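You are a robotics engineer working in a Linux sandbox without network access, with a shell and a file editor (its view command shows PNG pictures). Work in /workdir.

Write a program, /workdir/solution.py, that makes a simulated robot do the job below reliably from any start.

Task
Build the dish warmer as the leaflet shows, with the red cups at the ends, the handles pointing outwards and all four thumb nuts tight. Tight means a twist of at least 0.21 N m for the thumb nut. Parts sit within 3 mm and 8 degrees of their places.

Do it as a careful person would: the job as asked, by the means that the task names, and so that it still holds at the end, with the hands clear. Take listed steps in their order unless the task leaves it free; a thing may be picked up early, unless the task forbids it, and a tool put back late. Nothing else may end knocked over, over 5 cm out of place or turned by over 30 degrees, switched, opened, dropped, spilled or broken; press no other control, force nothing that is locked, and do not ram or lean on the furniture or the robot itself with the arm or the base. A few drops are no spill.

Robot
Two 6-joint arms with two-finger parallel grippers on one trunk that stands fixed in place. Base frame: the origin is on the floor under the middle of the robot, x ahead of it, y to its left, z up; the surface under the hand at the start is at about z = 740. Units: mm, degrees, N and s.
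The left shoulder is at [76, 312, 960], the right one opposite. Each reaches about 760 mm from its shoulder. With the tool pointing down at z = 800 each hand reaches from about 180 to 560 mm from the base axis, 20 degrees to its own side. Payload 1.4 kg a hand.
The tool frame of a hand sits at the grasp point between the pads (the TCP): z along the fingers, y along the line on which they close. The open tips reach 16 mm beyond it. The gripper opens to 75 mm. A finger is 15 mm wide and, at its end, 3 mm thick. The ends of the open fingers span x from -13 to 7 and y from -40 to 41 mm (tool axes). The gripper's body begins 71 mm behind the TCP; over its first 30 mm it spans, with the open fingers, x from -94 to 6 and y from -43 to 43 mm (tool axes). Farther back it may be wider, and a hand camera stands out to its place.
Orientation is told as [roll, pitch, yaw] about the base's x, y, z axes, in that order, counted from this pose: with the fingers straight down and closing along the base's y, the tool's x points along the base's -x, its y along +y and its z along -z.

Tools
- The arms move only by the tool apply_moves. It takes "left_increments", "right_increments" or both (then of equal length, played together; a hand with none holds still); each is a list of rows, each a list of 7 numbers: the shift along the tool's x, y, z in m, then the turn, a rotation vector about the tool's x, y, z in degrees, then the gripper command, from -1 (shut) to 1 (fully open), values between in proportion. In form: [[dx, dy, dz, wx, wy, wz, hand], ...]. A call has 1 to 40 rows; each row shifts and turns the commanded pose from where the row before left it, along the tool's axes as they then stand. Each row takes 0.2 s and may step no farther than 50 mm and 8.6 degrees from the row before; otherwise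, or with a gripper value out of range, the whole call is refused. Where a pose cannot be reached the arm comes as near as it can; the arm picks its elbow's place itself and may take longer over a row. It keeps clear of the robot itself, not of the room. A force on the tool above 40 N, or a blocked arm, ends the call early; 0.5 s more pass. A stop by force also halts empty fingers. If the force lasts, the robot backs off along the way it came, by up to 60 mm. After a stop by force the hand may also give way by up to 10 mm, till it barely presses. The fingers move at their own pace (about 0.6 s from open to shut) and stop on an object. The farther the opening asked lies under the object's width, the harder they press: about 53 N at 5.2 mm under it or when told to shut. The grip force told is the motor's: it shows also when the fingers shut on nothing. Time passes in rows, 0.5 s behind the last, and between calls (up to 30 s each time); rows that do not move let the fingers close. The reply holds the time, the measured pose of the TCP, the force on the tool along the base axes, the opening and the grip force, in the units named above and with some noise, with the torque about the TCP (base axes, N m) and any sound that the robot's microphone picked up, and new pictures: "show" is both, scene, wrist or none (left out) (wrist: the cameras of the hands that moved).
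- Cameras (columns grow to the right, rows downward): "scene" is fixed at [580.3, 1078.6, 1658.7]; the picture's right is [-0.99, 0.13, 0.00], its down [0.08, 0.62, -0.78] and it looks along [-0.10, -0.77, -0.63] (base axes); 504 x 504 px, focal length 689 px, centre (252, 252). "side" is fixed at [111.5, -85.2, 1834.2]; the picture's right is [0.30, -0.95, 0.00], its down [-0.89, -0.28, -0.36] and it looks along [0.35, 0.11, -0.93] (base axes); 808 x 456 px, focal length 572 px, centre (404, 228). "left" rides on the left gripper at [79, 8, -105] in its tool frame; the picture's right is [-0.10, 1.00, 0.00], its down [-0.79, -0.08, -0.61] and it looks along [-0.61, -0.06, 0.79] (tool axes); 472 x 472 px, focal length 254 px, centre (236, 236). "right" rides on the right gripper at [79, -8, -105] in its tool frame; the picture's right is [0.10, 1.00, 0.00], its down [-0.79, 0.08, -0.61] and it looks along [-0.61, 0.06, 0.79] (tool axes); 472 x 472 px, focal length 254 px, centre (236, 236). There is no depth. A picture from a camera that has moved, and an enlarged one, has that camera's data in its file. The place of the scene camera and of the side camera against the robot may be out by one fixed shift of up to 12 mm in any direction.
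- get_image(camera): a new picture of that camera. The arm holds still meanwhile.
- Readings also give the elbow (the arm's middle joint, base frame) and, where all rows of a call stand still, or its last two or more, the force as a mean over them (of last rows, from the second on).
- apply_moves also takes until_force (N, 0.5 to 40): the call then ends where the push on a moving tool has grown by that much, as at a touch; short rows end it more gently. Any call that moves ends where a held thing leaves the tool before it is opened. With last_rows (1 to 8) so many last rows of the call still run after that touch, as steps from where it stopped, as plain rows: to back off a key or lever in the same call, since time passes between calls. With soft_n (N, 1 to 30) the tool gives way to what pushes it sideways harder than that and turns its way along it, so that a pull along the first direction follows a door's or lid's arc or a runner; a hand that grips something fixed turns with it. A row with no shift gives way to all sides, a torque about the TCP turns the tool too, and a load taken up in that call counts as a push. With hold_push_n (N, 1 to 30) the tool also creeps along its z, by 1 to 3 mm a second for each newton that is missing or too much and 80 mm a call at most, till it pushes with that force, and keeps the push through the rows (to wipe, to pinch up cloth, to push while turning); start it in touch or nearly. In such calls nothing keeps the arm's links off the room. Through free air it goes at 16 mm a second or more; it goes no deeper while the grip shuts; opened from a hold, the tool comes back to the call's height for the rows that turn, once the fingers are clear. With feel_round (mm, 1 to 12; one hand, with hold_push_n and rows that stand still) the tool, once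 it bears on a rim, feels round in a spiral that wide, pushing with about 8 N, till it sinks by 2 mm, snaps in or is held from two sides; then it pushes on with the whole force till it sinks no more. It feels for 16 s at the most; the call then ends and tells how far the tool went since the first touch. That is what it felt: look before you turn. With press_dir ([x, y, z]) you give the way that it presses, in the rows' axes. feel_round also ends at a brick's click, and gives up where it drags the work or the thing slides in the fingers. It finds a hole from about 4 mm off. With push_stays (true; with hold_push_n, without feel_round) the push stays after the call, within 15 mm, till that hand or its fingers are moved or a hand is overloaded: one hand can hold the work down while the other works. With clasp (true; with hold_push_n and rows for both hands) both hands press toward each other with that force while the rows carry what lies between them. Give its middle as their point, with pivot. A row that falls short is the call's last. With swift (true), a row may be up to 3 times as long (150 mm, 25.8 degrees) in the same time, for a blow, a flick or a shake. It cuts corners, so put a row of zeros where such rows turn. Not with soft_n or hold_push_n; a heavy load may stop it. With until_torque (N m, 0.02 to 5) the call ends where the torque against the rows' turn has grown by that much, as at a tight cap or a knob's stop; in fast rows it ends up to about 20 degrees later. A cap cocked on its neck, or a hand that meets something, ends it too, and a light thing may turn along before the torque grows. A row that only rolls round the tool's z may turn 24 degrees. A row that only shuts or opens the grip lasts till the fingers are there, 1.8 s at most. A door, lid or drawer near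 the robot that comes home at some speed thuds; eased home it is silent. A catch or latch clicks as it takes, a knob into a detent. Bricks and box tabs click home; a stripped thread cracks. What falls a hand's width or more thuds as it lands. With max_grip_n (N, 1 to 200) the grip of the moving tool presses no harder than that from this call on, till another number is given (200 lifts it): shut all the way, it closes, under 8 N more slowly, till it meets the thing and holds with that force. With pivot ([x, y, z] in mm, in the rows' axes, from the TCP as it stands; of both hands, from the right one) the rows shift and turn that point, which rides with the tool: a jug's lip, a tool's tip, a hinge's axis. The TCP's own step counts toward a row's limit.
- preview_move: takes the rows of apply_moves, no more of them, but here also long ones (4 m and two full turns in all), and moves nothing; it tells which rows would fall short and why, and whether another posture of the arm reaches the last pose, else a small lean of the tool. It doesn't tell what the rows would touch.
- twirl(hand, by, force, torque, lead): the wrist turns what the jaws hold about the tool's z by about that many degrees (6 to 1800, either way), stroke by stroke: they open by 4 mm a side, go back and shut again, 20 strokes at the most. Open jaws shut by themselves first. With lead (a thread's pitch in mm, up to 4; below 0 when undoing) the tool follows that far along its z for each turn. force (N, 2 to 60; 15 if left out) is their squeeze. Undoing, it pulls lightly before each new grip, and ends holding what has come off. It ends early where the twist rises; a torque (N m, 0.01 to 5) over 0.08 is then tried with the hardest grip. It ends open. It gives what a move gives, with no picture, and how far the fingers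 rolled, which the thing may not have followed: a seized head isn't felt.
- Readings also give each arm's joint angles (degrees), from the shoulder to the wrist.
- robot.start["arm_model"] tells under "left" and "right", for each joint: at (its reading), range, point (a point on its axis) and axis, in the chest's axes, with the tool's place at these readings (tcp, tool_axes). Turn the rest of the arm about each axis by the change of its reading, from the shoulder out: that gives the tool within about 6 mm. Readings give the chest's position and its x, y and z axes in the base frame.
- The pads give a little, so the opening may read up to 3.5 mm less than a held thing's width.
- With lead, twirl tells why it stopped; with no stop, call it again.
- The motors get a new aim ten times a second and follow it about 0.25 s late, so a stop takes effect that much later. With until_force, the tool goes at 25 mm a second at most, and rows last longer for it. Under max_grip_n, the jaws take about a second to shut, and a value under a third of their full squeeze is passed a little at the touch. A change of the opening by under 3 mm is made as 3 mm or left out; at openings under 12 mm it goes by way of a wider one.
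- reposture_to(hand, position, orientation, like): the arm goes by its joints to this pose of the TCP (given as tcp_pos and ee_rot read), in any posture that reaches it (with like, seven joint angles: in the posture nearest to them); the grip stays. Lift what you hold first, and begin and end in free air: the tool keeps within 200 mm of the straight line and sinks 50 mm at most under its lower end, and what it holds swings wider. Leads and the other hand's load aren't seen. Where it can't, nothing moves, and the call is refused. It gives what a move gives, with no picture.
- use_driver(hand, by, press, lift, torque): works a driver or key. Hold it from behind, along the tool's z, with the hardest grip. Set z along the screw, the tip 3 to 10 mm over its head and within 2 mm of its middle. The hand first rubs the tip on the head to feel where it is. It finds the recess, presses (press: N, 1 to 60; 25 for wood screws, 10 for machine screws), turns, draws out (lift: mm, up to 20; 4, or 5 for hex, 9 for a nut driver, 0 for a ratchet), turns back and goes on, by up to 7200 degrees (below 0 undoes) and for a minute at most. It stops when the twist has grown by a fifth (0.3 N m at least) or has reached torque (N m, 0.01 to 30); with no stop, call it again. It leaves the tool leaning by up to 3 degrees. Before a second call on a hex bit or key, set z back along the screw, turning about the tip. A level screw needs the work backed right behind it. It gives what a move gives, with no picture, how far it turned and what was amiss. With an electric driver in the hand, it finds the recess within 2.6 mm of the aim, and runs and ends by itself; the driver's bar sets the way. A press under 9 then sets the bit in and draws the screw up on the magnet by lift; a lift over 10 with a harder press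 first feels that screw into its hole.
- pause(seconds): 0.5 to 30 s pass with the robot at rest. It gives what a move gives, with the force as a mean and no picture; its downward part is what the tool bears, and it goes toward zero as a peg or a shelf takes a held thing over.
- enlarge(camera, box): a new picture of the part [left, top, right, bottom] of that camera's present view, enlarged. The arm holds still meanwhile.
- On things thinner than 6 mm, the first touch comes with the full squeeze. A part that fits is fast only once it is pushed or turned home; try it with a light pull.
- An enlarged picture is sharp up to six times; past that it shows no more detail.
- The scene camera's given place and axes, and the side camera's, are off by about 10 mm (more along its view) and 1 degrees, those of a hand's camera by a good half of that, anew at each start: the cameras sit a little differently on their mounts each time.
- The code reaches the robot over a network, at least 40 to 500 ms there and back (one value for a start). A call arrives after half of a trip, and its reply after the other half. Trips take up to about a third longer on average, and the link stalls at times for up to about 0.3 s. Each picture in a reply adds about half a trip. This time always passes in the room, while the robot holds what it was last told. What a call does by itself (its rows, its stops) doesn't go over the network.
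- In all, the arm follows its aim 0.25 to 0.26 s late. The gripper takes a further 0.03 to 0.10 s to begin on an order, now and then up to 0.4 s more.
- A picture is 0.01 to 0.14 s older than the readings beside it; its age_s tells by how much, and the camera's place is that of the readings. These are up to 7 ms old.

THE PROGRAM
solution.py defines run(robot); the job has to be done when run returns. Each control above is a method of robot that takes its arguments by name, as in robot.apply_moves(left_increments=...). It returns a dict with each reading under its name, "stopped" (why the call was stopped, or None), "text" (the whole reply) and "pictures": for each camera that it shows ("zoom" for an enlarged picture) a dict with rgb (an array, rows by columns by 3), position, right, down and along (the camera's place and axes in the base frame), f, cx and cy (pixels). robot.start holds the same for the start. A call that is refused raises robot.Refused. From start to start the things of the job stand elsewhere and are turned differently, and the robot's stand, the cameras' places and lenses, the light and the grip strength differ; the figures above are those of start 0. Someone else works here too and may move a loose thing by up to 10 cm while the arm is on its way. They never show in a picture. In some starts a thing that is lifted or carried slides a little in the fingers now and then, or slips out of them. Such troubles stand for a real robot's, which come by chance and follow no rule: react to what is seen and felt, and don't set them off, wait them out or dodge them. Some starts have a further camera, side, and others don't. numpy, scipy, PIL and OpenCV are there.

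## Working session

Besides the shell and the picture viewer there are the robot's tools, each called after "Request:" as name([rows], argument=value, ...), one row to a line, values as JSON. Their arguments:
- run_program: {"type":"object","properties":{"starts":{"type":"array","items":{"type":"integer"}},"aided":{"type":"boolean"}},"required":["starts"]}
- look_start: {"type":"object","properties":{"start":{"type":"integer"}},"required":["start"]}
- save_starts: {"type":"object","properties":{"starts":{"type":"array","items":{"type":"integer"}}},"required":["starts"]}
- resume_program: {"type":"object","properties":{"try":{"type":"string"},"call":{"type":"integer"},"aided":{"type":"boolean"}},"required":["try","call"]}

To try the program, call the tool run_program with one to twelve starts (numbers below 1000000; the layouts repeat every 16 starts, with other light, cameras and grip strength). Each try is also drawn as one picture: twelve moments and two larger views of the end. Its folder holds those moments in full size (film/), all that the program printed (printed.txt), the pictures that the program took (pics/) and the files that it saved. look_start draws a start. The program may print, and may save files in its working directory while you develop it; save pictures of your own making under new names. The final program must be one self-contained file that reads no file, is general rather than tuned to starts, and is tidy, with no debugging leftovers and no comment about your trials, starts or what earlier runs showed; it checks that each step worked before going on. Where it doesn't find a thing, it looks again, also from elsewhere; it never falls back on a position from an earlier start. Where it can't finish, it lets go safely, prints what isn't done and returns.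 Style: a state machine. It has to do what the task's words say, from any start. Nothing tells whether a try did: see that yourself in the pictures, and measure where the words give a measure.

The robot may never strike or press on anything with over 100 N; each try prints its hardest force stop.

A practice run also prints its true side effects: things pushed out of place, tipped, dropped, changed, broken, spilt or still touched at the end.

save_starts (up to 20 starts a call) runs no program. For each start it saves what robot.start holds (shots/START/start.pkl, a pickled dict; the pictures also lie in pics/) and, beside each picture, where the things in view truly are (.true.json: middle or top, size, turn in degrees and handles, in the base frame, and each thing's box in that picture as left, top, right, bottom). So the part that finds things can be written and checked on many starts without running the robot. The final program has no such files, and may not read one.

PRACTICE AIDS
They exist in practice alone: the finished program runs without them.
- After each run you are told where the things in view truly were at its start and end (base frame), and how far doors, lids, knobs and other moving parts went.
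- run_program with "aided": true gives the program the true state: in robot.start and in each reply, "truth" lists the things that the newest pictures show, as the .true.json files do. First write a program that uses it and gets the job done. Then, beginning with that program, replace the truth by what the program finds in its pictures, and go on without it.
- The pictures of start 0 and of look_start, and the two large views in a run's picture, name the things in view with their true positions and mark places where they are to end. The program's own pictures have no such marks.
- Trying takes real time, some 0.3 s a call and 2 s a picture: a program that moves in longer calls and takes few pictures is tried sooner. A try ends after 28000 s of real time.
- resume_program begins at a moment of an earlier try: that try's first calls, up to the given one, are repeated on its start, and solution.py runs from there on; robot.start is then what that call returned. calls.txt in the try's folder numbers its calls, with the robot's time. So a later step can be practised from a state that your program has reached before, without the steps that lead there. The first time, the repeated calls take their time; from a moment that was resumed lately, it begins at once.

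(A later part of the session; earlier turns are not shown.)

View /tmp/v.png

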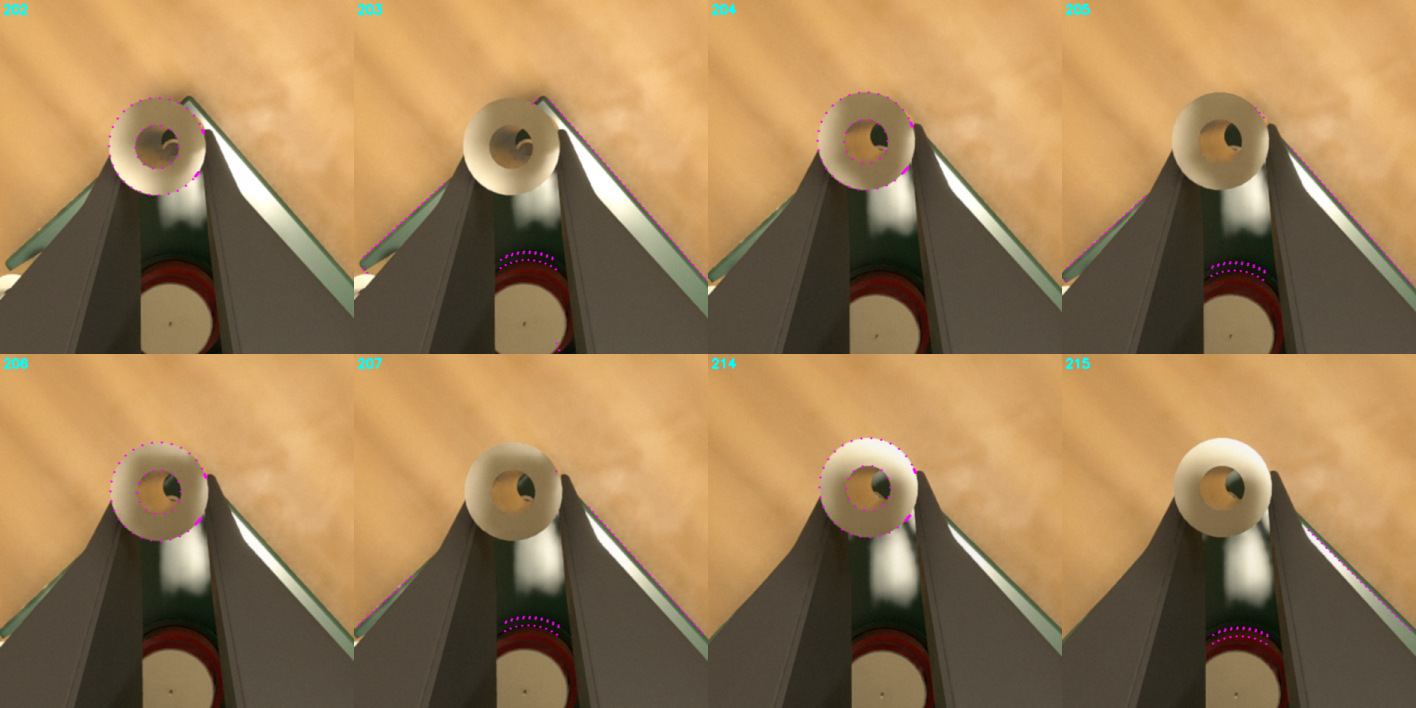

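```bash
cd /workdir; wc -l dev/src/*; cat dev/src/33_kinds* dev/src/35_find*
```

```text
   104 dev/src/10_math.py
   177 dev/src/20_shape.py
   123 dev/src/25_parts.py
    37 dev/src/27_hand.py
   215 dev/src/30_view.py
   123 dev/src/33_kinds.py
   179 dev/src/35_find.py
   291 dev/src/40_arm.py
    56 dev/src/45_calib.py
    56 dev/src/50_move.py
   296 dev/src/60_plan.py
   753 dev/src/70_job.py
  2410 total


# ---------------------------------------------------------------- kinds of things and their seats

@dataclass
class Site:
    """Two opposite faces that the fingers can hold: their middle, normal, distance and height."""
    point: np.ndarray
    axis: np.ndarray
    width: float
    height: float


@dataclass(eq=False)
class Kind:
    name: str
    shape: Shape
    colour: str
    count: int
    rests: list                  # how it may rest: a tilt about its x, and headings worth trying
    lean: float                  # how far it may lean beyond that
    sites: tuple = ()
    round: bool = False
    mirror: np.ndarray = None    # an axis about which half a turn changes nothing
    weight: float = 0.0
    stands: tuple = (0,)         # the tilts at which it may be set down

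    def on_table(self, frame):
        return shifted(frame, (TABLE - place(frame, self.shape.skin)[:, 2].min()) * Z)

    def righted(self, frame):
        """The pose into which it rocks back if it is set down leaning."""
        if angle(frame[:3, 2], Z) < 45:
            frame = pose(frame[:3, 3], rot(swing(frame[:3, 2], Z)) @ frame[:3, :3])
        return self.on_table(frame)

    def resting(self):
        """Its resting poses over the origin of the table."""
        for tilt, headings in self.rests:
            yield from spin(np.array(headings, float)) @ self.on_table(spin(tilt, X))

    def alike(self, frame):
        """The poses in which it looks as in this one."""
        frames = frame[None]
        if self.round:
            frames = frame @ spin(np.degrees(np.arctan2(frame[2, 1], frame[2, 0])) + every(15))
        if self.mirror is not None:
            frames = np.concatenate([frames, frames @ spin(180, self.mirror)])
        return frames

    def nearest(self, goal, frame):
        """Of the poses in which it looks as in the goal, the one least turned from the frame."""
        goals = [goal] if self.mirror is None else [goal, goal @ spin(180, self.mirror)]
        if self.round:
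            goals = [pose(g[:3, 3], rot(swing(frame[:3, 2], g[:3, 2])) @ frame[:3, :3]) for g in goals]
        return min(goals, key=lambda g: np.linalg.norm(gap(frame, g)[3:]))


def every(step, end=360):
    return np.arange(0.0, end, step)


UPRIGHT = (0, [0])
BASE = Kind("base", base_shape(), "green", 1, [(0, every(6))], 0.5, weight=22.0, sites=[
    Site(rod + 86 * Z, axis, 8, 0) for rod in RODS for axis in disc(1, 0, 18)[:9]])
RED_CUP, BLUE_CUP = (
    Kind(colour + " cup", round_shape(23.5, 20, (20.6, 0)), colour, 2, [UPRIGHT, (15, every(72))], 8,
         [Site(ORIGIN, Y, 47, 20)], round=True) for colour in ("red", "blue"))
LIGHT = Kind("tea light", round_shape(19, 16), "white", 4, [UPRIGHT, (20, every(72))], 8,
             [Site(ORIGIN, Y, 38, 16)], round=True)
SNUFFER = Kind("snuffer", snuffer_shape(), "brass", 1, [UPRIGHT, (90, every(24))], 8,
               [Site(-6 * Z, Y, 24, 12)], round=True, stands=(0, 20, 90))
PILLAR = Kind("pillar", round_shape(10, 55, (4.5, 4.5)), "white", 4, [UPRIGHT, (90, every(15, 180))],
              5, [Site(ORIGIN, Y, 20, 55), Site(ORIGIN, Z, 55, 0)], round=True, mirror=Y, stands=(0, 90))
GRID = Kind("grid", grid_shape(), "black", 1, [(0, every(4, 180))], 1, mirror=Z, weight=2.0, sites=[
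    Site(np.array([x, y, 0]), X, 22, 12) for x in (-145, 145) for y in (-37.5, 0, 37.5)])
HANDLE = Kind("handle", handle_shape(), "brown", 2, [(0, every(9))], 4, [
    Site(ORIGIN, X, 22, 10), Site(np.array([44.2, 0, 3]), X, 15.5, 16),
    Site(np.array([24, 32, 0]), Y, 10, 10), Site(np.array([24, -32, 0]), Y, 10, 10)])
NUT = Kind("thumb nut", nut_shape(), "brass", 4, [UPRIGHT, (40, every(45))], 8,
           [Site(2.5 * Z, Y, 27.6, 9)], round=True)
BOARDS = [Kind("board", board_shape(length, pegs), "pale", 1, [(0, every(4, 33) - 16)], 0.5)
          for length, pegs in ((280, [(69, y, 0) for y in (-105, -35, 35, 105)]), (240, [(11, -96, 0)]))]
PARTS = [RED_CUP, BLUE_CUP, LIGHT, SNUFFER, PILLAR, GRID, HANDLE, NUT]


@dataclass(eq=False)
class Seat:
    """The place of a part on the base."""
    kind: Kind
    frame: np.ndarray
    entry: float         # how far over its seat the part first meets what takes it
    drop: float = 1.0    # how far over its seat it may be let go
    lean: float = 6.0    # how far it may lean till the nuts press it down
    thread: float = 0.0  # how far it has to be screwed down

    @property
    def ledges(self):
        """The heights over its seat at which the part may catch on its way down."""
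        shoulder = self.entry - (ROD_TOP - SHOULDER)
        return [self.entry, shoulder] if shoulder > 5 else [self.entry]

    def holds(self, thing, base):
        step = gap(self.kind.nearest(base.frame @ self.frame, thing.frame), thing.frame)
        return (np.linalg.norm(step[:2]) < 3 + self.thread / 5 and np.linalg.norm(step[3:]) < self.lean
                and -3 < step[2] < 3 + 1.25 * self.thread + self.lean / 12)


def seats():
    """All the seats, in the order of the leaflet."""
    pillar_top = PLATE + 55
    grid_top, handle_top = pillar_top + 12, pillar_top + 22
    cups = zip((RED_CUP, BLUE_CUP, BLUE_CUP, RED_CUP), RINGS)
    return (
        [Seat(kind, pose(ring + (PLATE + 10) * Z), 4, 0) for kind, ring in cups]
        + [Seat(LIGHT, pose(ring + (PLATE + 20) * Z), 8, 1) for ring in RINGS]
        + [Seat(SNUFFER, pose(PEG + (PLATE + 12) * Z), 14, 2)]
        + [Seat(PILLAR, pose(rod + (PLATE + 27.5) * Z), ROD_TOP - PLATE, 2) for rod in RODS]
        + [Seat(GRID, pose((pillar_top + 6) * Z), ROD_TOP - pillar_top)]
        + [Seat(HANDLE, spin(turn) @ pose((145, 0, grid_top + 5)), ROD_TOP - grid_top, 2, lean=13)
           for turn in (0, 180)]
        + [Seat(NUT, pose(rod + (handle_top + 7) * Z), ROD_TOP - handle_top, 8, thread=8)
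           for rod in RODS])


# ---------------------------------------------------------------- finding things

SLACK = spread(0.7, 0.7, 0.2, 0.2)    # how well the pose of a calibrated camera is known
EXACT = spread(0.1, 0.1, 0.02, 0.02)

LEAFLET = hull(corners((750, -330, 0), (900, 330, 1000)))    # the room that it may take up


def lit_patches(shape, frame):
    """The patches of a shape that face the lamps, and their normals."""
    normals = shape.patches[1] @ frame[:3, :3].T
    return place(frame, shape.patches[0])[normals[:, 2] > 0.6], normals[normals[:, 2] > 0.6]


@dataclass(eq=False)
class Thing:
    kind: Kind
    frame: np.ndarray
    doubt: np.ndarray = None
    merit: float = 0.0

    @property
    def solids(self):
        return self.kind.shape.solids_at(self.frame)

    @property
    def skin(self):
        return place(self.frame, self.kind.shape.skin)

    def move(self, motion):
        turn = np.kron(np.eye(2), motion[:3, :3])
        self.frame, self.doubt = motion @ self.frame, turn @ self.doubt @ turn.T

    def fitted(self, view, screens, searches, more=0.0):
        doubt = self.doubt + about(view.eye, self.frame, SLACK) + more
        return best_fit(view, self.kind.shape, self.frame, doubt, screens, searches)

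    def sighted(self, view, screens, searches):
        """Fits the thing in a view; the support is cut down where the colour is wrong."""
        fitted = self.fitted(view, screens, searches)
        points, normals = lit_patches(self.kind.shape, fitted.frame)
        points = points[(np.sum(normals * unit(view.eye - points), 1) > 0.2)
                        & view.inside(view.project(points))]
        points = points[::len(points) // 60 + 1]
        points = points[~hidden(points, view.eye, np.concatenate([view.screens, screens]))]
        if self.kind.weight:
            points = points[~hidden(points, view.eye, self.kind.shape.solids_at(fitted.frame), 1.3)]
        if len(points) > 5:
            share = sample(view.coloured(self.kind.colour), view.project(points)[None]).mean() / 255
            fitted.support *= min(1, 0.5 + share)
        return fitted

    def update(self, frame, blur):
        gain = self.doubt @ np.linalg.inv(self.doubt + blur)
        self.frame = nudged(self.frame, gain @ gap(self.frame, frame))
        self.doubt = self.doubt - gain @ self.doubt

    def weigh(self, views, screens=NOTHING):
        """Refines the pose in all the views that show it, and notes how well they bear it out."""
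        sums = np.array([0.2, 0.5])
        for view in views:
            if view.inside(view.project(self.skin)).any():
                fitted = self.sighted(view, screens, searches=1)
                if fitted.seen > 0.3:
                    sums += fitted.seen ** 2 * np.array([fitted.support, 1])
                    if fitted.support > 0.5:
                        self.update(fitted.frame, blur_of(fitted, view.eye, SLACK))
        self.merit = sums[0] / sums[1]

    def track(self, view, screens, drift, jump, least=0.48):
        """Follows the thing into a new view; it has drifted a little, or else it has jumped."""
        self.doubt = self.doubt + drift
        fitted = self.fitted(view, screens, 2)
        for more in (jump * spread(1, 1, 0, 0), jump):
            if fitted.support < 0.78:
                wider = self.fitted(view, screens, 3, more)
                if wider.merit > fitted.merit + 0.03 and wider.evidence > fitted.evidence:
                    fitted = wider
        log('    track', self.kind.name, 'sup %.2f seen %.2f ev %.0f' % (fitted.support, fitted.seen, fitted.evidence), gap(self.frame, fitted.frame), shot(view, self.kind, fitted.frame, screens))  #dev
        if fitted.support < least or fitted.evidence < 15:
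            return False
        step, blur = gap(self.frame, fitted.frame), blur_of(fitted, view.eye, EXACT)
        if step @ np.linalg.solve(self.doubt + blur, step) > 20:
            self.doubt = self.doubt + jump
        self.update(fitted.frame, blur)
        self.merit = fitted.support
        return True

    def overlaps(self, other):
        """Whether the two would have to go through one another."""
        if np.linalg.norm(gap(self.frame, other.frame)[:3]) > 250:
            return False
        if (self.kind in BOARDS) != (other.kind in BOARDS):
            return False
        return any((clearance(place(a.frame, a.kind.shape.core), 0, b.solids, 0, -np.inf) < -2.5).any()
                   for a, b in ((self, other), (other, self)))


def solids_of(things):
    return np.concatenate([NOTHING] + [thing.solids for thing in things])


def scan(view, kind, level=0.0):
    """Resting poses at which the colours and edges of a view suggest a thing, the best first."""
    shape, found = kind.shape, []
    size = np.ptp(shape.skin, axis=0).max()
    stride = 2 if size < 100 else 3 if size < 200 else 4
    mask = cv2.erode(view.coloured(kind.colour), np.ones((2, 2)))
    rows, columns = np.nonzero(cv2.dilate(mask, np.ones((stride ** 2 + 1,) * 2))[::stride, ::stride])
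    pixels = np.c_[columns, rows] * stride
    for rest in shifted(np.array(list(kind.resting())), level * Z):
        tops = lit_patches(shape, rest)[0]
        mark = tops.mean(0) if kind in BOARDS else min(tops, key=lambda p: np.hypot(p[0], p[1]))
        spots = view.on_level(pixels, mark[2] + (4 if size < 200 else 0)) - mark
        spots = spots[(spots[:, 0] > 130) & (spots[:, 0] < 790) & (abs(spots[:, 1]) < 680)]
        cells = (spots[:, :2] // max(70, size / 2)) @ [1, 1000]
        for steps in (spots[cells == key] for key in np.unique(cells)):
            middle = steps.mean(0)
            trace = Trace(view, shape, shifted(rest, middle), most=70 if size < 200 else 120)
            if trace.seen > 0.25 and len(trace.keep) > 10:
                score = trace.match(np.c_[steps - middle, 0 * steps], stride) * min(1, 0.5 + trace.seen)
                for _ in range(2):
                    best = score.argmax()
                    found.append((score[best], shifted(rest, steps[best])))
                    score[np.linalg.norm(steps - steps[best], axis=1) < 25] = -1
    chosen = []
    for score, frame in sorted(found, key=lambda item: -item[0])[:300]:
        near = [other for other in chosen if np.linalg.norm(frame[:3, 3] - other[:3, 3]) < 22]
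        if score > 0.12 and len(near) < 3 and all(
                np.linalg.norm(gap(frame, other)[3:]) > 20 for other in near):
            chosen.append(frame)
    return chosen[:8 + 2 * kind.count]


def suggestions(view, kind, level):
    """The things of a kind that one view seems to show at about this height over the table."""
    if (kind, level) not in view.suggestions:
        view.suggestions[kind, level] = things = []
        for frame in scan(view, kind, level):
            thing = Thing(kind, frame, spread(4, 4, kind.lean, 5))
            fitted = thing.sighted(view, NOTHING, 0)
            if fitted.support > 0.52 and fitted.seen > 0.3:
                thing.update(fitted.frame, blur_of(fitted, view.eye, SLACK))
                things.append(replace(thing, merit=fitted.merit))
    return [replace(thing) for thing in view.suggestions[kind, level]]


def compatible(things, known):
    """The things of the greatest merit that can all be there together, the surest first."""
    clash = lru_cache(maxsize=None)(Thing.overlaps)

    def admitted(order):
        found = []
        for thing in order:
            fellows = sum(other.kind is thing.kind for other in [*known, *found])
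            if fellows < thing.kind.count and not any(clash(thing, other) for other in found):
                found.append(thing)
        return found

    ranked, best = sorted(things, key=lambda thing: -thing.merit), []
    for thing in ranked:
        best = max(best, admitted([thing, *best, *ranked]),
                   key=lambda found: sum(one.merit - 0.5 for one in found))
    return sorted(best, key=lambda thing: -thing.merit)


def identify(views, kinds, known, levels=(0.0,)):
    """The things of these kinds that the views show besides the known ones."""
    candidates = [thing for case in itertools.product(views, kinds, levels) for thing in suggestions(*case)]
    weighed, screens = [], solids_of(thing for thing in known if thing.kind not in BOARDS)
    for thing in sorted(candidates, key=lambda thing: -thing.merit):
        twins = [other for other in weighed if other.kind is thing.kind and other.overlaps(thing)]
        printed = thing.kind.round and (LEAFLET @ thing.frame[:, 3]).max() < 20
        if len(twins) < 3 and not printed and not any(thing.overlaps(other) for other in known):
            thing.weigh(views, screens)
            weighed.append(thing)
    return compatible([thing for thing in weighed if thing.merit > 0.52], known)
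```

```bash
cd /workdir; cat dev/src/40_arm* dev/src/50_move*
```

```text
# ---------------------------------------------------------------- the arms

STIFFNESS = np.array([1.4, 1.4, 1.4, 0.7, 0.2, 0.2])    # of the joints, in N m a degree
STRETCHED = 26.0    # the elbow's least angle; with a straighter arm the force readings go wild


class Setback(Exception):
    """A step has not gone as it was meant to."""


class Stopped(Setback):
    """The robot has ended a move early."""


class Chain:
    """An arm's kinematics as its motors read them: yaw, three pitches, wrist yaw and roll."""

    def __init__(self, model, chest):
        real = [0, 1, 3, 4, 5, 6]
        self.zero, self.limits = np.array(model["at"])[real], np.array(model["range"])[real]
        self.axes = unit(np.array(model["axis"])[real])
        self.points = np.array(model["point"])[real] + chest
        axes = Rotation.from_matrix(np.array(model["tool_axes"]).T).as_matrix()
        self.tool = pose(np.add(model["tcp"], chest), axes)
        if self.axes[5] @ axes[:, 2] < 0:    # in both arms, the roll counts the way that a nut tightens
            self.axes[5], self.zero[5], self.limits[5] = -self.axes[5], -self.zero[5], -self.limits[5, ::-1]
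        self.wrist = self.points[4] + self.axes[4] * (self.axes[4] @ (self.points[5] - self.points[4]))

    def forward(self, joints):
        out = np.eye(4)
        for k, (axis, point) in enumerate(zip(self.axes, self.points)):
            turn = rot(np.multiply.outer(joints[..., k] - self.zero[k], axis))
            out = out @ pose(point - turn @ point, turn)
        return out @ self.tool

    def inverse(self, tool, stretched=-np.inf):
        """Joint angles with the elbow up; it stays at the stretched angle where the pose is too far."""
        def about(axis, a, b):
            flat = np.sum(a * b, -1) - np.sum(a * axis, -1) * np.sum(b * axis, -1)
            return np.degrees(np.arctan2(np.sum(np.cross(a, b) * axis, -1), flat))

        def turned(axis, degrees):
            return rot(np.multiply.outer(degrees, axis))

        def flat(v):
            return v - np.multiply.outer(v @ pitch, pitch)

        yaw, pitch, _, _, swivel, roll = self.axes
        foot, shoulder, elbow, cuff = self.points[:4]
        moved = tool @ inv(self.tool)
        wrist = place(moved, self.wrist) - foot
        q1 = about(yaw, self.wrist - foot, wrist)
        back = turned(yaw, -q1)
        rotation, wrist = back @ moved[..., :3, :3], (back @ wrist[..., None])[..., 0] + foot
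        side = np.cross(swivel, roll) @ pitch
        q5 = np.degrees(np.arcsin(np.clip(rotation @ roll @ pitch, -1, 1))
                        - np.arcsin(roll @ pitch)) * np.sign(side)
        total = about(pitch, turned(swivel, q5) @ roll, rotation @ roll)
        rest = turned(swivel, -q5) @ turned(pitch, -total) @ rotation
        q6 = about(roll, swivel, rest @ swivel)
        reach = flat(wrist - turned(pitch, total) @ (self.wrist - cuff) - shoulder)
        upper, lower = flat(elbow - shoulder), flat(cuff - elbow)
        cosine = (np.sum(reach ** 2, -1) - upper @ upper - lower @ lower) / (
            2 * np.linalg.norm(upper) * np.linalg.norm(lower))
        bend = about(pitch, upper, lower)
        q3 = np.sign(bend) * np.degrees(np.arccos(np.clip(cosine, -1, 1))) - bend
        q3 = np.maximum(q3, stretched - self.zero[2])
        q2 = about(pitch, upper + turned(pitch, q3) @ lower, reach)
        return wrap(np.stack([q1, q2, q3, total - q2 - q3, q5, q6], -1) + self.zero)


def read_pose(reply, hand):
    turn = Rotation.from_euler("xyz", reply[hand + "_ee_rot"], degrees=True).as_matrix()
    return pose(reply[hand + "_tcp_pos"], turn @ DOWN)


def read_camera(picture):
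    axes = np.array([picture[name] for name in ("right", "down", "along")]).T
    return pose(picture["position"], Rotation.from_matrix(axes).as_matrix())


def lead(joints, way):
    """How far the command has to lead each joint before it follows this way against its friction."""
    stretch = np.sin(joints[..., 1:2] * RAD) * np.eye(6)[1]
    return ([0, -0.05, -0.2, -0.03, 0, 0] - 0.4 * stretch
            + way * ([0.24, 0.88, 0.9, 0.74, 0.87, 0.8] + 0.92 * stretch))


class Arm:
    """One arm: where it is read to be, where it is told to be, and where it truly is."""

    def __init__(self, hand, start):
        self.hand, self.side = hand, 1 if hand == "left" else -1
        self.chain = Chain(start["arm_model"][hand], np.array(start["chest position"]))
        self.picture = start["pictures"][hand]
        self.given_mount = inv(read_pose(start, hand)) @ read_camera(self.picture)
        self.errors = np.zeros(18)    # joint offsets, then steps of the arm's stand and camera
        self.load, self.burden = None, 0.0    # the thing in the hand, and the weight borne
        self.mishaps = []                     # poses of the tool at which something has failed
        self.read(start)
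        self.command, self.jaws = self.joints, self.opening

    def read(self, reply):
        joints = self.chain.inverse(read_pose(reply, self.hand))
        if self.load:
            self.load.move(self.tool_at(joints) @ inv(self.tool))
        self.joints = joints
        self.posture = list(reply[self.hand + "_joint angles"])
        self.opening = reply[self.hand + "_grip_width"]
        self.twist = reply[self.hand + "_wrist_torque"][2]

    def stand(self, errors):
        foot = pose(self.chain.points[0])
        return nudged(foot, errors[6:12]) @ inv(foot)

    def tool_at(self, joints, errors=None):
        errors = self.errors if errors is None else errors
        return self.stand(errors) @ self.chain.forward(joints + errors[:6])

    def camera_at(self, joints, errors):
        return self.tool_at(joints, errors) @ nudged(self.given_mount, errors[12:])

    @property
    def tool(self):
        return self.tool_at(self.joints)

    @property
    def mount(self):
        return nudged(self.given_mount, self.errors[12:])

    def joints_for(self, tool):
        joints = self.chain.inverse(inv(self.stand(self.errors)) @ tool, STRETCHED + self.errors[2])
        return joints - self.errors[:6]

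    def room(self, joints):
        """Degrees left to a joint's limit, or to a stretched or folded elbow; negative if none."""
        low, high = self.chain.limits.T + [[3, 3, 0, 3, 12, 3], [-3, -3, -36, -3, -12, -3]]
        low[2] = STRETCHED + 0.3
        return np.minimum((joints - low) / [1, 1, 3, 1, 1, 1], high - joints).min(-1)

    def sag(self, joints):
        """How far the burden bends the joints at each of these postures."""
        rise = self.chain.forward(joints[..., None, :] + 0.01 * np.eye(6))[..., 2, 3]
        lever = (rise - self.chain.forward(joints)[..., None, 2, 3]) / (0.01 * RAD) / 1000
        return self.burden * lever / STIFFNESS

    def paced(self, path):
        """Postures along a finely given path, as far apart as one row may take them."""
        tools = self.chain.forward(path)
        steps = gap(tools[:-1], tools[1:])
        rows = np.maximum(np.linalg.norm(steps[:, :3], axis=1) / (28 if self.load else 42),
                          np.linalg.norm(steps[:, 3:], axis=1) / 7.5)
        reached = np.r_[0, rows.cumsum()]
        share = np.linspace(0, reached[-1], int(reached[-1]) + 2)[1:]
        return np.column_stack([np.interp(share, reached, joint) for joint in path.T])

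    def commands(self, path):
        """The joint commands that take the arm along a path in spite of its friction."""
        path = np.vstack([self.joints, path])
        steps = np.diff(path, axis=0)
        ways = np.sign(steps) * (abs(steps) > 0.02) * (np.ptp(path, axis=0) > 0.08)
        for k in range(1, len(ways)):
            ways[k] = np.where(ways[k] == 0, ways[k - 1], ways[k])
        self.way = ways[-1]  #dev
        return path + self.sag(path) + lead(path, np.vstack([ways[0], ways]))

    def rows(self, track):
        """Joint commands as the rows of a move."""
        tools = self.chain.forward(track)
        steps = inv(tools[:-1]) @ tools[1:]
        grip = np.full(len(steps), np.clip(self.jaws / 37.5 - 1, -1, 1))
        return np.c_[steps[:, :3, 3] / 1000, rotvec(steps[:, :3, :3]), grip]


class Rig:
    """Sends the arms' moves to the robot and takes the pictures of the hand cameras."""

    def __init__(self, robot):
        self.robot = robot
        self.arms = {hand: Arm(hand, robot.start) for hand in HANDS}

    def call(self, name, **arguments):
        reply = getattr(self.robot, name)(**arguments)
        called(self, name, arguments, reply)  #dev
        for arm in self.arms.values():
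            if arm.hand + "_tcp_pos" in reply:
                arm.read(reply)
            if reply["stopped"]:
                arm.command = arm.joints
        for arm in self.arms.values():
            if arm.load and arm.opening < 4:
                raise Setback(f"the {arm.load.kind.name} has slipped out of the hand")
        return reply

    def anchor(self, arm):
        """Makes the robot's own command known again; the hand has to be in free air."""
        tool = arm.chain.forward(arm.joints)
        turn = Rotation.from_matrix(tool[:3, :3] @ DOWN).as_euler("xyz", degrees=True)
        joints = arm.joints
        with suppress(self.robot.Refused):
            self.call("reposture_to", hand=arm.hand, position=tool[:3, 3].tolist(),
                      orientation=turn.tolist(), like=arm.posture)
            arm.command = joints

    def play(self, commands, rest=0, **options):
        """Runs the arms' joint commands together."""
        length = max(len(c) for c in commands.values())
        tracks = {arm: np.vstack([arm.command, c, np.tile(c[-1], (length - len(c) + rest, 1))])
                  for arm, c in commands.items()}
        turn = 25.5 if options.get("swift") else 8.5
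        while True:
            rows = {arm: arm.rows(track) for arm, track in tracks.items()}
            long = np.flatnonzero(np.any([
                (np.linalg.norm(r[:, :3], axis=1) > 0.049) | (np.linalg.norm(r[:, 3:6], axis=1) > turn)
                for r in rows.values()], 0))
            if not len(long):
                break
            tracks = {arm: np.insert(t, long + 1, (t[long] + t[long + 1]) / 2, 0)
                      for arm, t in tracks.items()}
        for first in range(0, len(next(iter(rows.values()))), 40):
            reply = self.call("apply_moves", **options, **{
                arm.hand + "_increments": r[first:first + 40].tolist() for arm, r in rows.items()})
            if reply["stopped"] or "out of reach" in reply["text"]:
                for arm in tracks:
                    arm.command = arm.joints
                raise Stopped(reply["stopped"] or "an arm has fallen short of its way")
        for arm, track in tracks.items():
            arm.command = track[-1]

    def follow(self, paths, free=True, **options):
        """Takes the arms along paths of joint angles; free says that they touch nothing."""
        before = {arm: arm.joints for arm in paths}  #dev
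        paths = {arm: path.clip(*(arm.chain.limits + [2, -2]).T) for arm, path in paths.items()}
        self.play({arm: arm.commands(path) for arm, path in paths.items()}, 2, **options)
        for arm in paths:
            log('   ', arm.hand, len(paths[arm]), 'free' if free else 'touch', 'miss', gap(arm.tool_at(paths[arm][-1]), arm.tool), 'lead', arm.command - arm.joints, 'F', self.last[arm.hand + '_contact_force'], 'w', arm.opening)  #dev
            record(arm, before[arm], paths[arm], free)  #dev
            if free and not close(arm.tool, arm.tool_at(paths[arm][-1]), 18, 4):
                raise Setback("an arm has not got where it was sent")

    def glide(self, goals, pace=14.0, free=True):
        """Takes the tools in step along straight lines, each through its list of poses."""
        paths, tools = {arm: [] for arm in goals}, {arm: arm.tool for arm in goals}
        for stage in zip(*goals.values()):
            steps = np.array([gap(tools[arm], goal) for arm, goal in zip(goals, stage)])
            count = int(max(np.linalg.norm(steps[:, :3], axis=1).max() / pace,
                            np.linalg.norm(steps[:, 3:], axis=1).max() / 5)) + 1
            for arm, step, goal in zip(goals, steps, stage):
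                line = nudged(tools[arm], np.outer(np.arange(1, count + 1) / count, step))
                paths[arm] += list(arm.joints_for(line))
                tools[arm] = goal
        self.follow({arm: np.array(path) for arm, path in paths.items()}, free)

    def home_in(self, goals):
        """Takes the tools to poses close by, making up for what they fall short; says if they got there."""
        more = dict.fromkeys(goals, ORIGIN)
        for allowed in (2.2, 2.7, 3.5, 5):
            self.glide({arm: [shifted(goal, more[arm])] for arm, goal in goals.items()}, 6, free=False)
            misses = {arm: gap(arm.tool, goal)[:3] for arm, goal in goals.items()}
            if all(np.linalg.norm(miss @ arm.tool[:3, :3] * [1, 0.6, 1]) < allowed
                   for arm, miss in misses.items()):
                return True
            more = {arm: np.clip(more[arm] + 0.4 * misses[arm], -6, 6) for arm in goals}
        return False

    def jaws(self, openings, relax=False, squeeze=200):
        """Opens or shuts the hands; relax takes off whatever the arms press with."""
        if relax:
            self.play({arm: arm.joints[None] + lead(arm.joints, 0) for arm in openings})
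        for arm, opening in openings.items():
            arm.jaws = opening
        self.play({arm: arm.command[None] for arm in openings}, 1, max_grip_n=squeeze)

    def look(self, arm, points=None, margin=0.0, box=None):
        """A view of the hand's camera, enlarged round the points or to a box if given."""
        camera = arm.tool @ arm.mount
        if points is not None:
            view = View(arm.picture, camera)
            pixels = view.project(points)
            depth = np.linalg.norm(points - view.eye, axis=1).min()
            half = np.clip(np.ptp(pixels, axis=0).max() / 2 + margin * view.f / depth, 75, 236)
            middle = np.clip((pixels.min(0) + pixels.max(0)) / 2, half, view.size - half)
            box = np.r_[middle - half, middle + half]
        if box is None:
            picture = self.call("get_image", camera=arm.hand)["pictures"][arm.hand]
        else:
            box = [int(round(edge)) for edge in box]
            picture = self.call("enlarge", camera=arm.hand, box=box)["pictures"]["zoom"]
        return View(picture, camera, hand_screens(arm.opening) @ inv(arm.tool))


# ---------------------------------------------------------------- free paths and viewpoints

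SKY = 75.0    # no loose part stands higher than this over the table

# What the arms keep clear of: the robot's own stand and shoulders, and the leaflet.
WALLS = np.array([hull(corners((-200, -440, 0), (180, 440, 860))),
                  hull(corners((-200, -400, 0), (125, 400, 1400))), LEAFLET])


def free_path(arm, goal, solids):
    """Postures from here to the goal, raised in the middle as far as it takes."""
    share = np.linspace(0, 1, 31)
    floor = hull(corners((-500, -1000, 0), (1200, 1000, TABLE + SKY - 25)))
    solids = np.concatenate([solids, floor[None]])
    best = None
    for lift in (0, 4, 9, 15, 22, 30, 40):
        bump = lift * np.sin(np.pi * share) ** 0.6
        path = arm.joints + np.outer(share, goal - arm.joints) + np.outer(bump, [0, -1, 0.4, 0, 0, 0])
        tools = arm.tool_at(path)
        room = hand_clearance(tools, max(arm.opening, arm.jaws), solids, 30)
        if arm.load:
            skin = place(tools @ inv(arm.tool), arm.load.skin)
            room = np.minimum(room, clearance(skin, 0, solids, 30).min(-1))
        wanted = np.minimum(30, np.minimum(room[0] + 150 * share, room[-1] + 150 * (1 - share)))
        spare = (room - wanted).min()
        if best is None or spare > best[0]:
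            best = spare, path
        if spare > -2:
            break
    return arm.paced(best[1])


def viewpoints(arm, target, distances, elevations, lowest):
    """Many postures from which the hand's camera has the target in the free part of its view."""
    count = 6000
    azimuth, rise = RANDOM.uniform(0, 360, count), RANDOM.uniform(*elevations, count)
    camera = spin(azimuth) @ spin(-90 - rise, X) @ spin(RANDOM.uniform(-180, 180, count))
    camera = shifted(camera, target)
    camera = camera @ pose(np.outer(-RANDOM.uniform(*distances, count), Z)) @ spin(-22, X)
    tools = camera @ inv(arm.mount)
    joints = arm.joints_for(tools)
    tcp = tools[:, :3, 3]
    good = (arm.room(joints) > 5) & (tools[:, 2, 2] < -0.6) & (tcp[:, 2] > TABLE + lowest)
    good &= tcp[:, 1] * arm.side > -120
    return joints[good][hand_clearance(tools[good], 0, WALLS, 20) > 15]


def varied(postures, count, known):
    """Some of the postures that differ most from one another and from the known ones."""
    chosen = list(known)
    for _ in range(min(count, len(postures))):
        apart = np.linalg.norm((postures[:, None] - chosen) * [1, 1, 1, 1, 1, 0.5], axis=2).min(1)
        chosen.append(postures[apart.argmax()])
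    return sorted(chosen[len(known):], key=lambda joints: joints[5])
```

```bash
cd /workdir; cat dev/src/60_plan*
```

```text
# ---------------------------------------------------------------- choosing grasps

SPARE = 14.0      # by how much the fingers open wider than the thing they go for
LOOSE = 8.0       # by how much they open to let it go
TOO_RISKY = 0.6


@dataclass
class Grasps:
    """Poses of the tool in the frame of a thing, with their sites, widths and risks of failing."""
    frames: np.ndarray
    sites: np.ndarray
    widths: np.ndarray
    risks: np.ndarray


@lru_cache(maxsize=None)
def grasps_of(kind):
    rows = []
    signs, pitches = (1,) if kind.round else (1, -1), every(15 if kind is BASE else 7.5)
    for (index, site), sign, pitch in itertools.product(enumerate(kind.sites), signs, pitches):
        axis, start = sign * site.axis, X if site.axis[2] else -Z
        turn = rot(pitch * axis) @ np.c_[np.cross(axis, start), axis, start]
        tip = 7.0 if abs(turn[2, 2]) > 0.9 else 4.5
        depths = [d for d in (-2, -0.5, 1, 3, 5, 8, 14, 22) if site.height / 2 - 25 < d < site.height - 4]
        for depth in depths[-5:] if site.height else [None]:
            point, risk = site.point, 0.0
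            if depth is not None:
                point = point - np.sign(turn[2, 2]) * (site.height / 2 - depth) * Z
                risk = np.exp(-(depth + tip) / 2.5)
            off_centre = 0 if kind.weight else np.linalg.norm(point) / 1500
            rows.append((pose(point - (16 - tip) * turn[:, 2], turn), index, site.width, risk + off_centre))
    return Grasps(*map(np.array, zip(*rows)))


def backed_off(tools):
    """Where the hand waits and looks before it goes down to these poses."""
    return shifted(tools, 22 * Z + 45 * unit(Z - tools[..., :3, 2]))


def stage_risk(arm, tools, openings, solids, scale):
    """The risk of running out of reach or of touching something; scale is the likely error."""
    joints = arm.joints_for(tools)
    room, stoop = arm.room(joints), np.maximum(joints[:, 1] - 76, 0)
    risk = np.where(room > 0, 0.1 * np.exp(-np.maximum(room, 0) / 4) + 0.03 * stoop, np.inf)
    able = np.isfinite(risk)
    if able.any():
        clear = hand_clearance(tools[able], openings[able], solids, 4 * scale)
        risk[able] += np.where(clear > 0, 0.3 * (np.exp(-np.maximum(clear, 0) / scale) - np.exp(-4)), np.inf)
    return risk


def risks_of(arm, tools, openings, solids, rises, wanted=True):
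    """The risk of coming down to each tool pose from these heights, or from backed off."""
    lean = angle(tools[..., :3, 2], -Z)
    risk = np.where(wanted & (lean < 56), 0.04 * (lean / 45) ** 2, np.inf)
    for mishap in arm.mishaps:
        near = np.linalg.norm(tools[..., :3, 3] - mishap[:3, 3], axis=-1) < 30
        risk += 0.2 * near * np.exp(2 * (np.sum(tools[..., :3, :3] * mishap[:3, :3], (-1, -2)) - 3))
    openings = np.broadcast_to(np.minimum(openings, 75), risk.shape)
    for rise in rises:
        live = np.isfinite(risk)
        if live.any():
            raised = backed_off(tools[live]) if rise is None else shifted(tools[live], rise * Z)
            risk[live] += stage_risk(arm, raised, openings[live], solids, 1.5 if rise == 0 else 2.5)
    return risk


def screened(eyes, targets, solids):
    """How far the solids get in the way of the sight from each eye to its target, from 0 to 1."""
    share = np.linspace(0.15, 0.8, 7)
    line = eyes[:, None] + share[:, None] * (targets - eyes)[:, None]
    return np.minimum(-clearance(line, 24 * share, solids, 0).min(-1) / 9, 1)


def sight_risk(arm, tools, solids):
    """The risk that the hand's camera misses the held thing or what lies under it."""
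    cameras = tools @ arm.mount
    foot = tools[:, :3, 3] * [1, 1, 0] + (TABLE + PLATE) * Z
    aside = angle(foot - cameras[:, :3, 3], cameras[:, :3, 2])
    return (0.1 * screened(cameras[:, :3, 3], place(tools, 12 * Z), solids)
            + 0.15 * np.clip((aside - 34) / 10, 0, 1))


def blind_risk(arm, tools, opening, marks):
    """The risk that the hand hides too many of the marks from its own camera."""
    view, local = View(arm.picture, arm.mount), place(inv(tools), marks).reshape(-1, 3)
    seen = view.inside(view.project(local), 10) & ~hidden(local, view.eye, hand_screens(opening))
    return 2.5 * np.maximum(0.3 - seen.reshape(len(tools), -1).mean(1), 0)


def best_of_alike(risk, tools):
    """For each grasp its least risk over the like poses of the thing, and the tool's pose for it."""
    return risk.min(0), tools[risk.argmin(0), np.arange(risk.shape[1])]


def pick_risks(arm, thing, solids, wanted=True):
    grasps = grasps_of(thing.kind)
    tools = thing.kind.alike(thing.frame)[:, None] @ grasps.frames
    around = solids if thing.kind.round else np.concatenate([solids, thing.solids])
    risk = risks_of(arm, tools, grasps.widths + SPARE, around, (0, 9, 24, None), wanted)
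    risk = np.maximum(risk, risks_of(arm, tools, grasps.widths, solids, (0,), np.isfinite(risk)))
    live = np.isfinite(risk)
    if live.any():
        eyes = place(backed_off(tools[live]), arm.mount[:3, 3])
        risk[live] += 0.15 * screened(eyes, thing.frame[:3, 3], solids)
    return best_of_alike(risk + grasps.risks, tools)


def put_risks(arm, kind, frame, entry, solids, wanted=True, marks=None):
    grasps = grasps_of(kind)
    tools = kind.alike(frame)[:, None] @ grasps.frames
    rises = sorted({0, 9, max(9, entry / 2), entry + 25})
    risk = risks_of(arm, tools, grasps.widths + LOOSE, solids, rises, wanted)
    live = np.isfinite(risk)
    if live.any():
        hovering = shifted(tools[live], entry * Z)
        risk[live] += sight_risk(arm, hovering, solids)
        if marks is not None:
            risk[live] += blind_risk(arm, hovering, kind.sites[0].width, marks)
    return best_of_alike(risk, tools)


def seat_risks(arm, seat, base, solids):
    frame = shifted(base.frame @ seat.frame, seat.drop * Z)
    edges = base.kind.shape.edges
    rim = edges[edges[:, 12] > 0, :3][::4]
    marks = place(base.frame, rim[np.linalg.norm((rim - seat.frame[:3, 3])[:, :2], axis=1) < 130])
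    return put_risks(arm, seat.kind, frame, seat.entry - seat.drop, solids, marks=marks)


@dataclass
class Plan:
    """One hand takes a thing and puts it in its seat, or down where it is better to take."""
    risk: float
    arm: Arm
    thing: Thing
    width: float
    pick: np.ndarray
    put: np.ndarray
    rest: np.ndarray = None    # where the thing is set down, if it does not go to its seat


def join(arm, thing, picks, puts, more, rest=None):
    risk = picks[0] + puts[0]
    k = risk.argmin()
    return Plan(risk[k] + more, arm, thing, grasps_of(thing.kind).widths[k], picks[1][k], puts[1][k], rest)


def free_spots(kind, solids, near):
    """Some places on the bare table to set a thing down, the handiest first."""
    spots = np.array([(x, y, TABLE) for x in range(255, 481, 15) for y in range(-390, 391, 15)], float)
    size = np.hypot(*np.ptp(kind.shape.skin, axis=0)[:2]) / 2 if kind is HANDLE else 28
    room = clearance(spots + 4 * Z, size, solids, 60, -np.inf)
    cost = np.where(room > 12, np.linalg.norm(spots - near, axis=1) - 3 * room - spots[:, 0], np.inf)
    chosen = []
    while np.isfinite(cost.min()) and len(chosen) < 5:
        chosen.append(spots[cost.argmin()])
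        cost[np.linalg.norm(spots - chosen[-1], axis=1) < 70] = np.inf
    return chosen


def stagings(kind, solids, near):
    """Poses in which a thing may be set down on the table."""
    spots = free_spots(kind, solids, near)
    for tilt, spot in itertools.product(kind.stands, spots):
        for turn in [0] if kind.round and not tilt else every(45):
            yield kind.on_table(shifted(spin(turn) @ spin(tilt, X), spot))


def plan_part(arms, things, seat, base, solids_without, detour):
    """The safest way to get one of the things into the seat, or its first step if it takes up to three."""
    solids = solids_without(things[0] if len(things) == 1 else None)
    puts = {arm: seat_risks(arm, seat, base, solids) for arm in arms}
    picks = {(arm, thing): pick_risks(arm, thing, solids_without(thing))
             for arm in arms for thing in things}
    best = min((join(arm, thing, pick, puts[arm], max(0, 0.7 - thing.merit))
                for (arm, thing), pick in picks.items()), key=lambda plan: plan.risk)
    if best.risk < 0.2 + detour:
        return best
    onward = {arm: puts[arm][0] for arm in arms}    # the risk that is left for each grasp
    for good_enough in (0.45, 0.9):
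        ahead = dict(onward)
        for frame in stagings(seat.kind, solids, place(base.frame, seat.frame[:3, 3] * [1, 1, 0])):
            staged = Thing(seat.kind, seat.kind.righted(frame))
            later = detour + min(
                (pick_risks(arm, staged, solids, np.isfinite(ahead[arm]))[0] + ahead[arm]).min()
                for arm in arms) / 2
            for arm in arms if later < best.risk else ():
                down = put_risks(arm, seat.kind, frame, 0, solids)
                onward[arm] = np.minimum(onward[arm], down[0] + later)
                best = min([best] + [join(arm, thing, picks[arm, thing], down, later, frame)
                                     for thing in things], key=lambda plan: plan.risk)
            if best.risk < good_enough:
                return best
        if best.risk < 0.9:
            break
    return best


def plan_aside(arms, thing, solids, taken):
    """The safest way to set a thing down clear of the solids that are to take its place."""
    picks = {arm: pick_risks(arm, thing, solids) for arm in arms}
    solids = np.concatenate([solids, taken])
    plans = [join(arm, thing, picks[arm], put_risks(arm, thing.kind, frame, 0, solids), 0.002 * k, frame)
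             for k, frame in enumerate(stagings(thing.kind, solids, thing.frame[:3, 3])) for arm in arms]
    return min(plans, key=lambda plan: plan.risk)


def plan_down(arm, solids):
    """The safest way to set down what the hand holds, as it holds it."""
    kind, grasp = arm.load.kind, inv(arm.load.frame) @ arm.tool
    frames = np.concatenate([kind.alike(frame) for frame in stagings(kind, solids, arm.tool[:3, 3])])
    risk = risks_of(arm, frames @ grasp, arm.opening + LOOSE, solids, (3, 25))
    best = (risk + angle(frames[:, :3, 2], Z) / 1000).argmin()
    return Plan(risk[best], arm, arm.load, arm.opening, arm.tool, frames[best] @ grasp, frames[best])


def arc_over(arm, nut, press=0.0):
    """Postures a degree apart in which the hand holds a nut from above, in the way that it tightens."""
    joints = arm.joints_for(pose(nut + (13.5 - press) * Z, rot(np.outer(every(1), Z)) @ DOWN))
    joints = joints[np.argsort(joints[:, 5])]
    return max(np.split(joints, np.flatnonzero(arm.room(joints) <= 0)), key=len)[1:]


def underside(thing):
    """Points all over the bottom of the box round a thing, in its frame."""
    low, high = thing.kind.shape.skin.min(0), thing.kind.shape.skin.max(0)
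    return np.array([(x, y, low[2]) for x in np.linspace(low[0], high[0], 23)
                     for y in np.linspace(low[1], high[1], 9)])


def between(start, end, count):
    return nudged(start, np.outer(np.linspace(0, 1, count), gap(start, end)))


def plan_hold(arms, thing, route, solids):
    """The least risk with which one hand or both take a thing along a route, and their grasps."""
    grasps, risks = grasps_of(thing.kind), []
    for arm in arms:
        risk = risks_of(arm, thing.frame @ grasps.frames, grasps.widths + SPARE,
                        np.concatenate([solids, thing.solids]), (0, 9, 24, None)) + grasps.risks
        later = risks_of(arm, route[:, None] @ grasps.frames, grasps.widths + LOOSE, solids, (0,),
                         np.isfinite(risk))
        last = risks_of(arm, route[-1] @ grasps.frames, grasps.widths + LOOSE, solids, (45,),
                        np.isfinite(risk))
        risks.append(risk + later.max(0) + last / 2)
    if len(arms) == 1:
        return risks[0].min(), {arms[0]: grasps.frames[risks[0].argmin()]}
    best = np.inf, None
    for sites in itertools.permutations(range(len(thing.kind.sites)), 2):
        a, b = (thing.kind.sites[k].point[:2] for k in sites)
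        if np.linalg.norm(a - b) > 200:
            lopsided = abs(a[0] * b[1] - a[1] * b[0]) / np.linalg.norm(a - b) * thing.kind.weight / 1000
            chosen = [np.where(grasps.sites == k, risk, np.inf) for k, risk in zip(sites, risks)]
            risk = sum(r.min() for r in chosen) + 3 * lopsided
            if risk < best[0]:
                frames = [grasps.frames[r.argmin()] for r in chosen]
                if hands_apart(route @ frames[0], route @ frames[1]):
                    best = risk, dict(zip(arms, frames))
    return best


def hands_apart(left, right):
    """Whether the hands keep clear of each other and the arms stay uncrossed."""
    balls = hand_balls()[:24]
    apart = np.linalg.norm(place(left, balls[:, :3])[:, None] - place(right, balls[:, :3])[:, :, None], axis=-1)
    return (apart - balls[:, 3] - balls[:, 3:4]).min() > 30 and (left - right)[:, 1, 3].min() > 0


def plan_shift(arms, thing, goals, solids):
    """A route to one of the goals, or part of the way there; two hands carry the thing, one drags it."""
    points, best = underside(thing), (np.inf, None, None)

    def room(frames):
        return clearance(place(frames, points), 0, solids, 40, -np.inf).min(-1)

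    goals, costs = map(np.array, zip(*goals))
    costs = costs + 0.5 * np.exp(-room(shifted(goals, 4 * Z)) / 10)
    sides = np.sign(np.array([gap(thing.frame, goal)[5] for goal in goals]))
    for share in (1, 0.6, 0.35):
        for goal in [goals[np.where(sides == side, costs, np.inf).argmin()] for side in set(sides)]:
            goal = nudged(thing.frame, share * gap(thing.frame, goal))
            for height in (8, 40, 75) if len(arms) > 1 else (3,):
                route = shifted(between(thing.frame, goal, 9), height * Z)
                needed = min(8, room(route[:1])[0] - 1)
                if room(shifted(route, -4 * Z)).min() > needed - 4 and room(shifted(goal[None], 4 * Z)) > 4:
                    route = np.concatenate([route, goal[None]])
                    risk, holds = plan_hold(arms, thing, route, solids)
                    best = min(best, (risk + height / 400, holds, route), key=lambda plan: plan[0])
                    break
        if best[0] < 2 * TOO_RISKY:
            break
    return best
```

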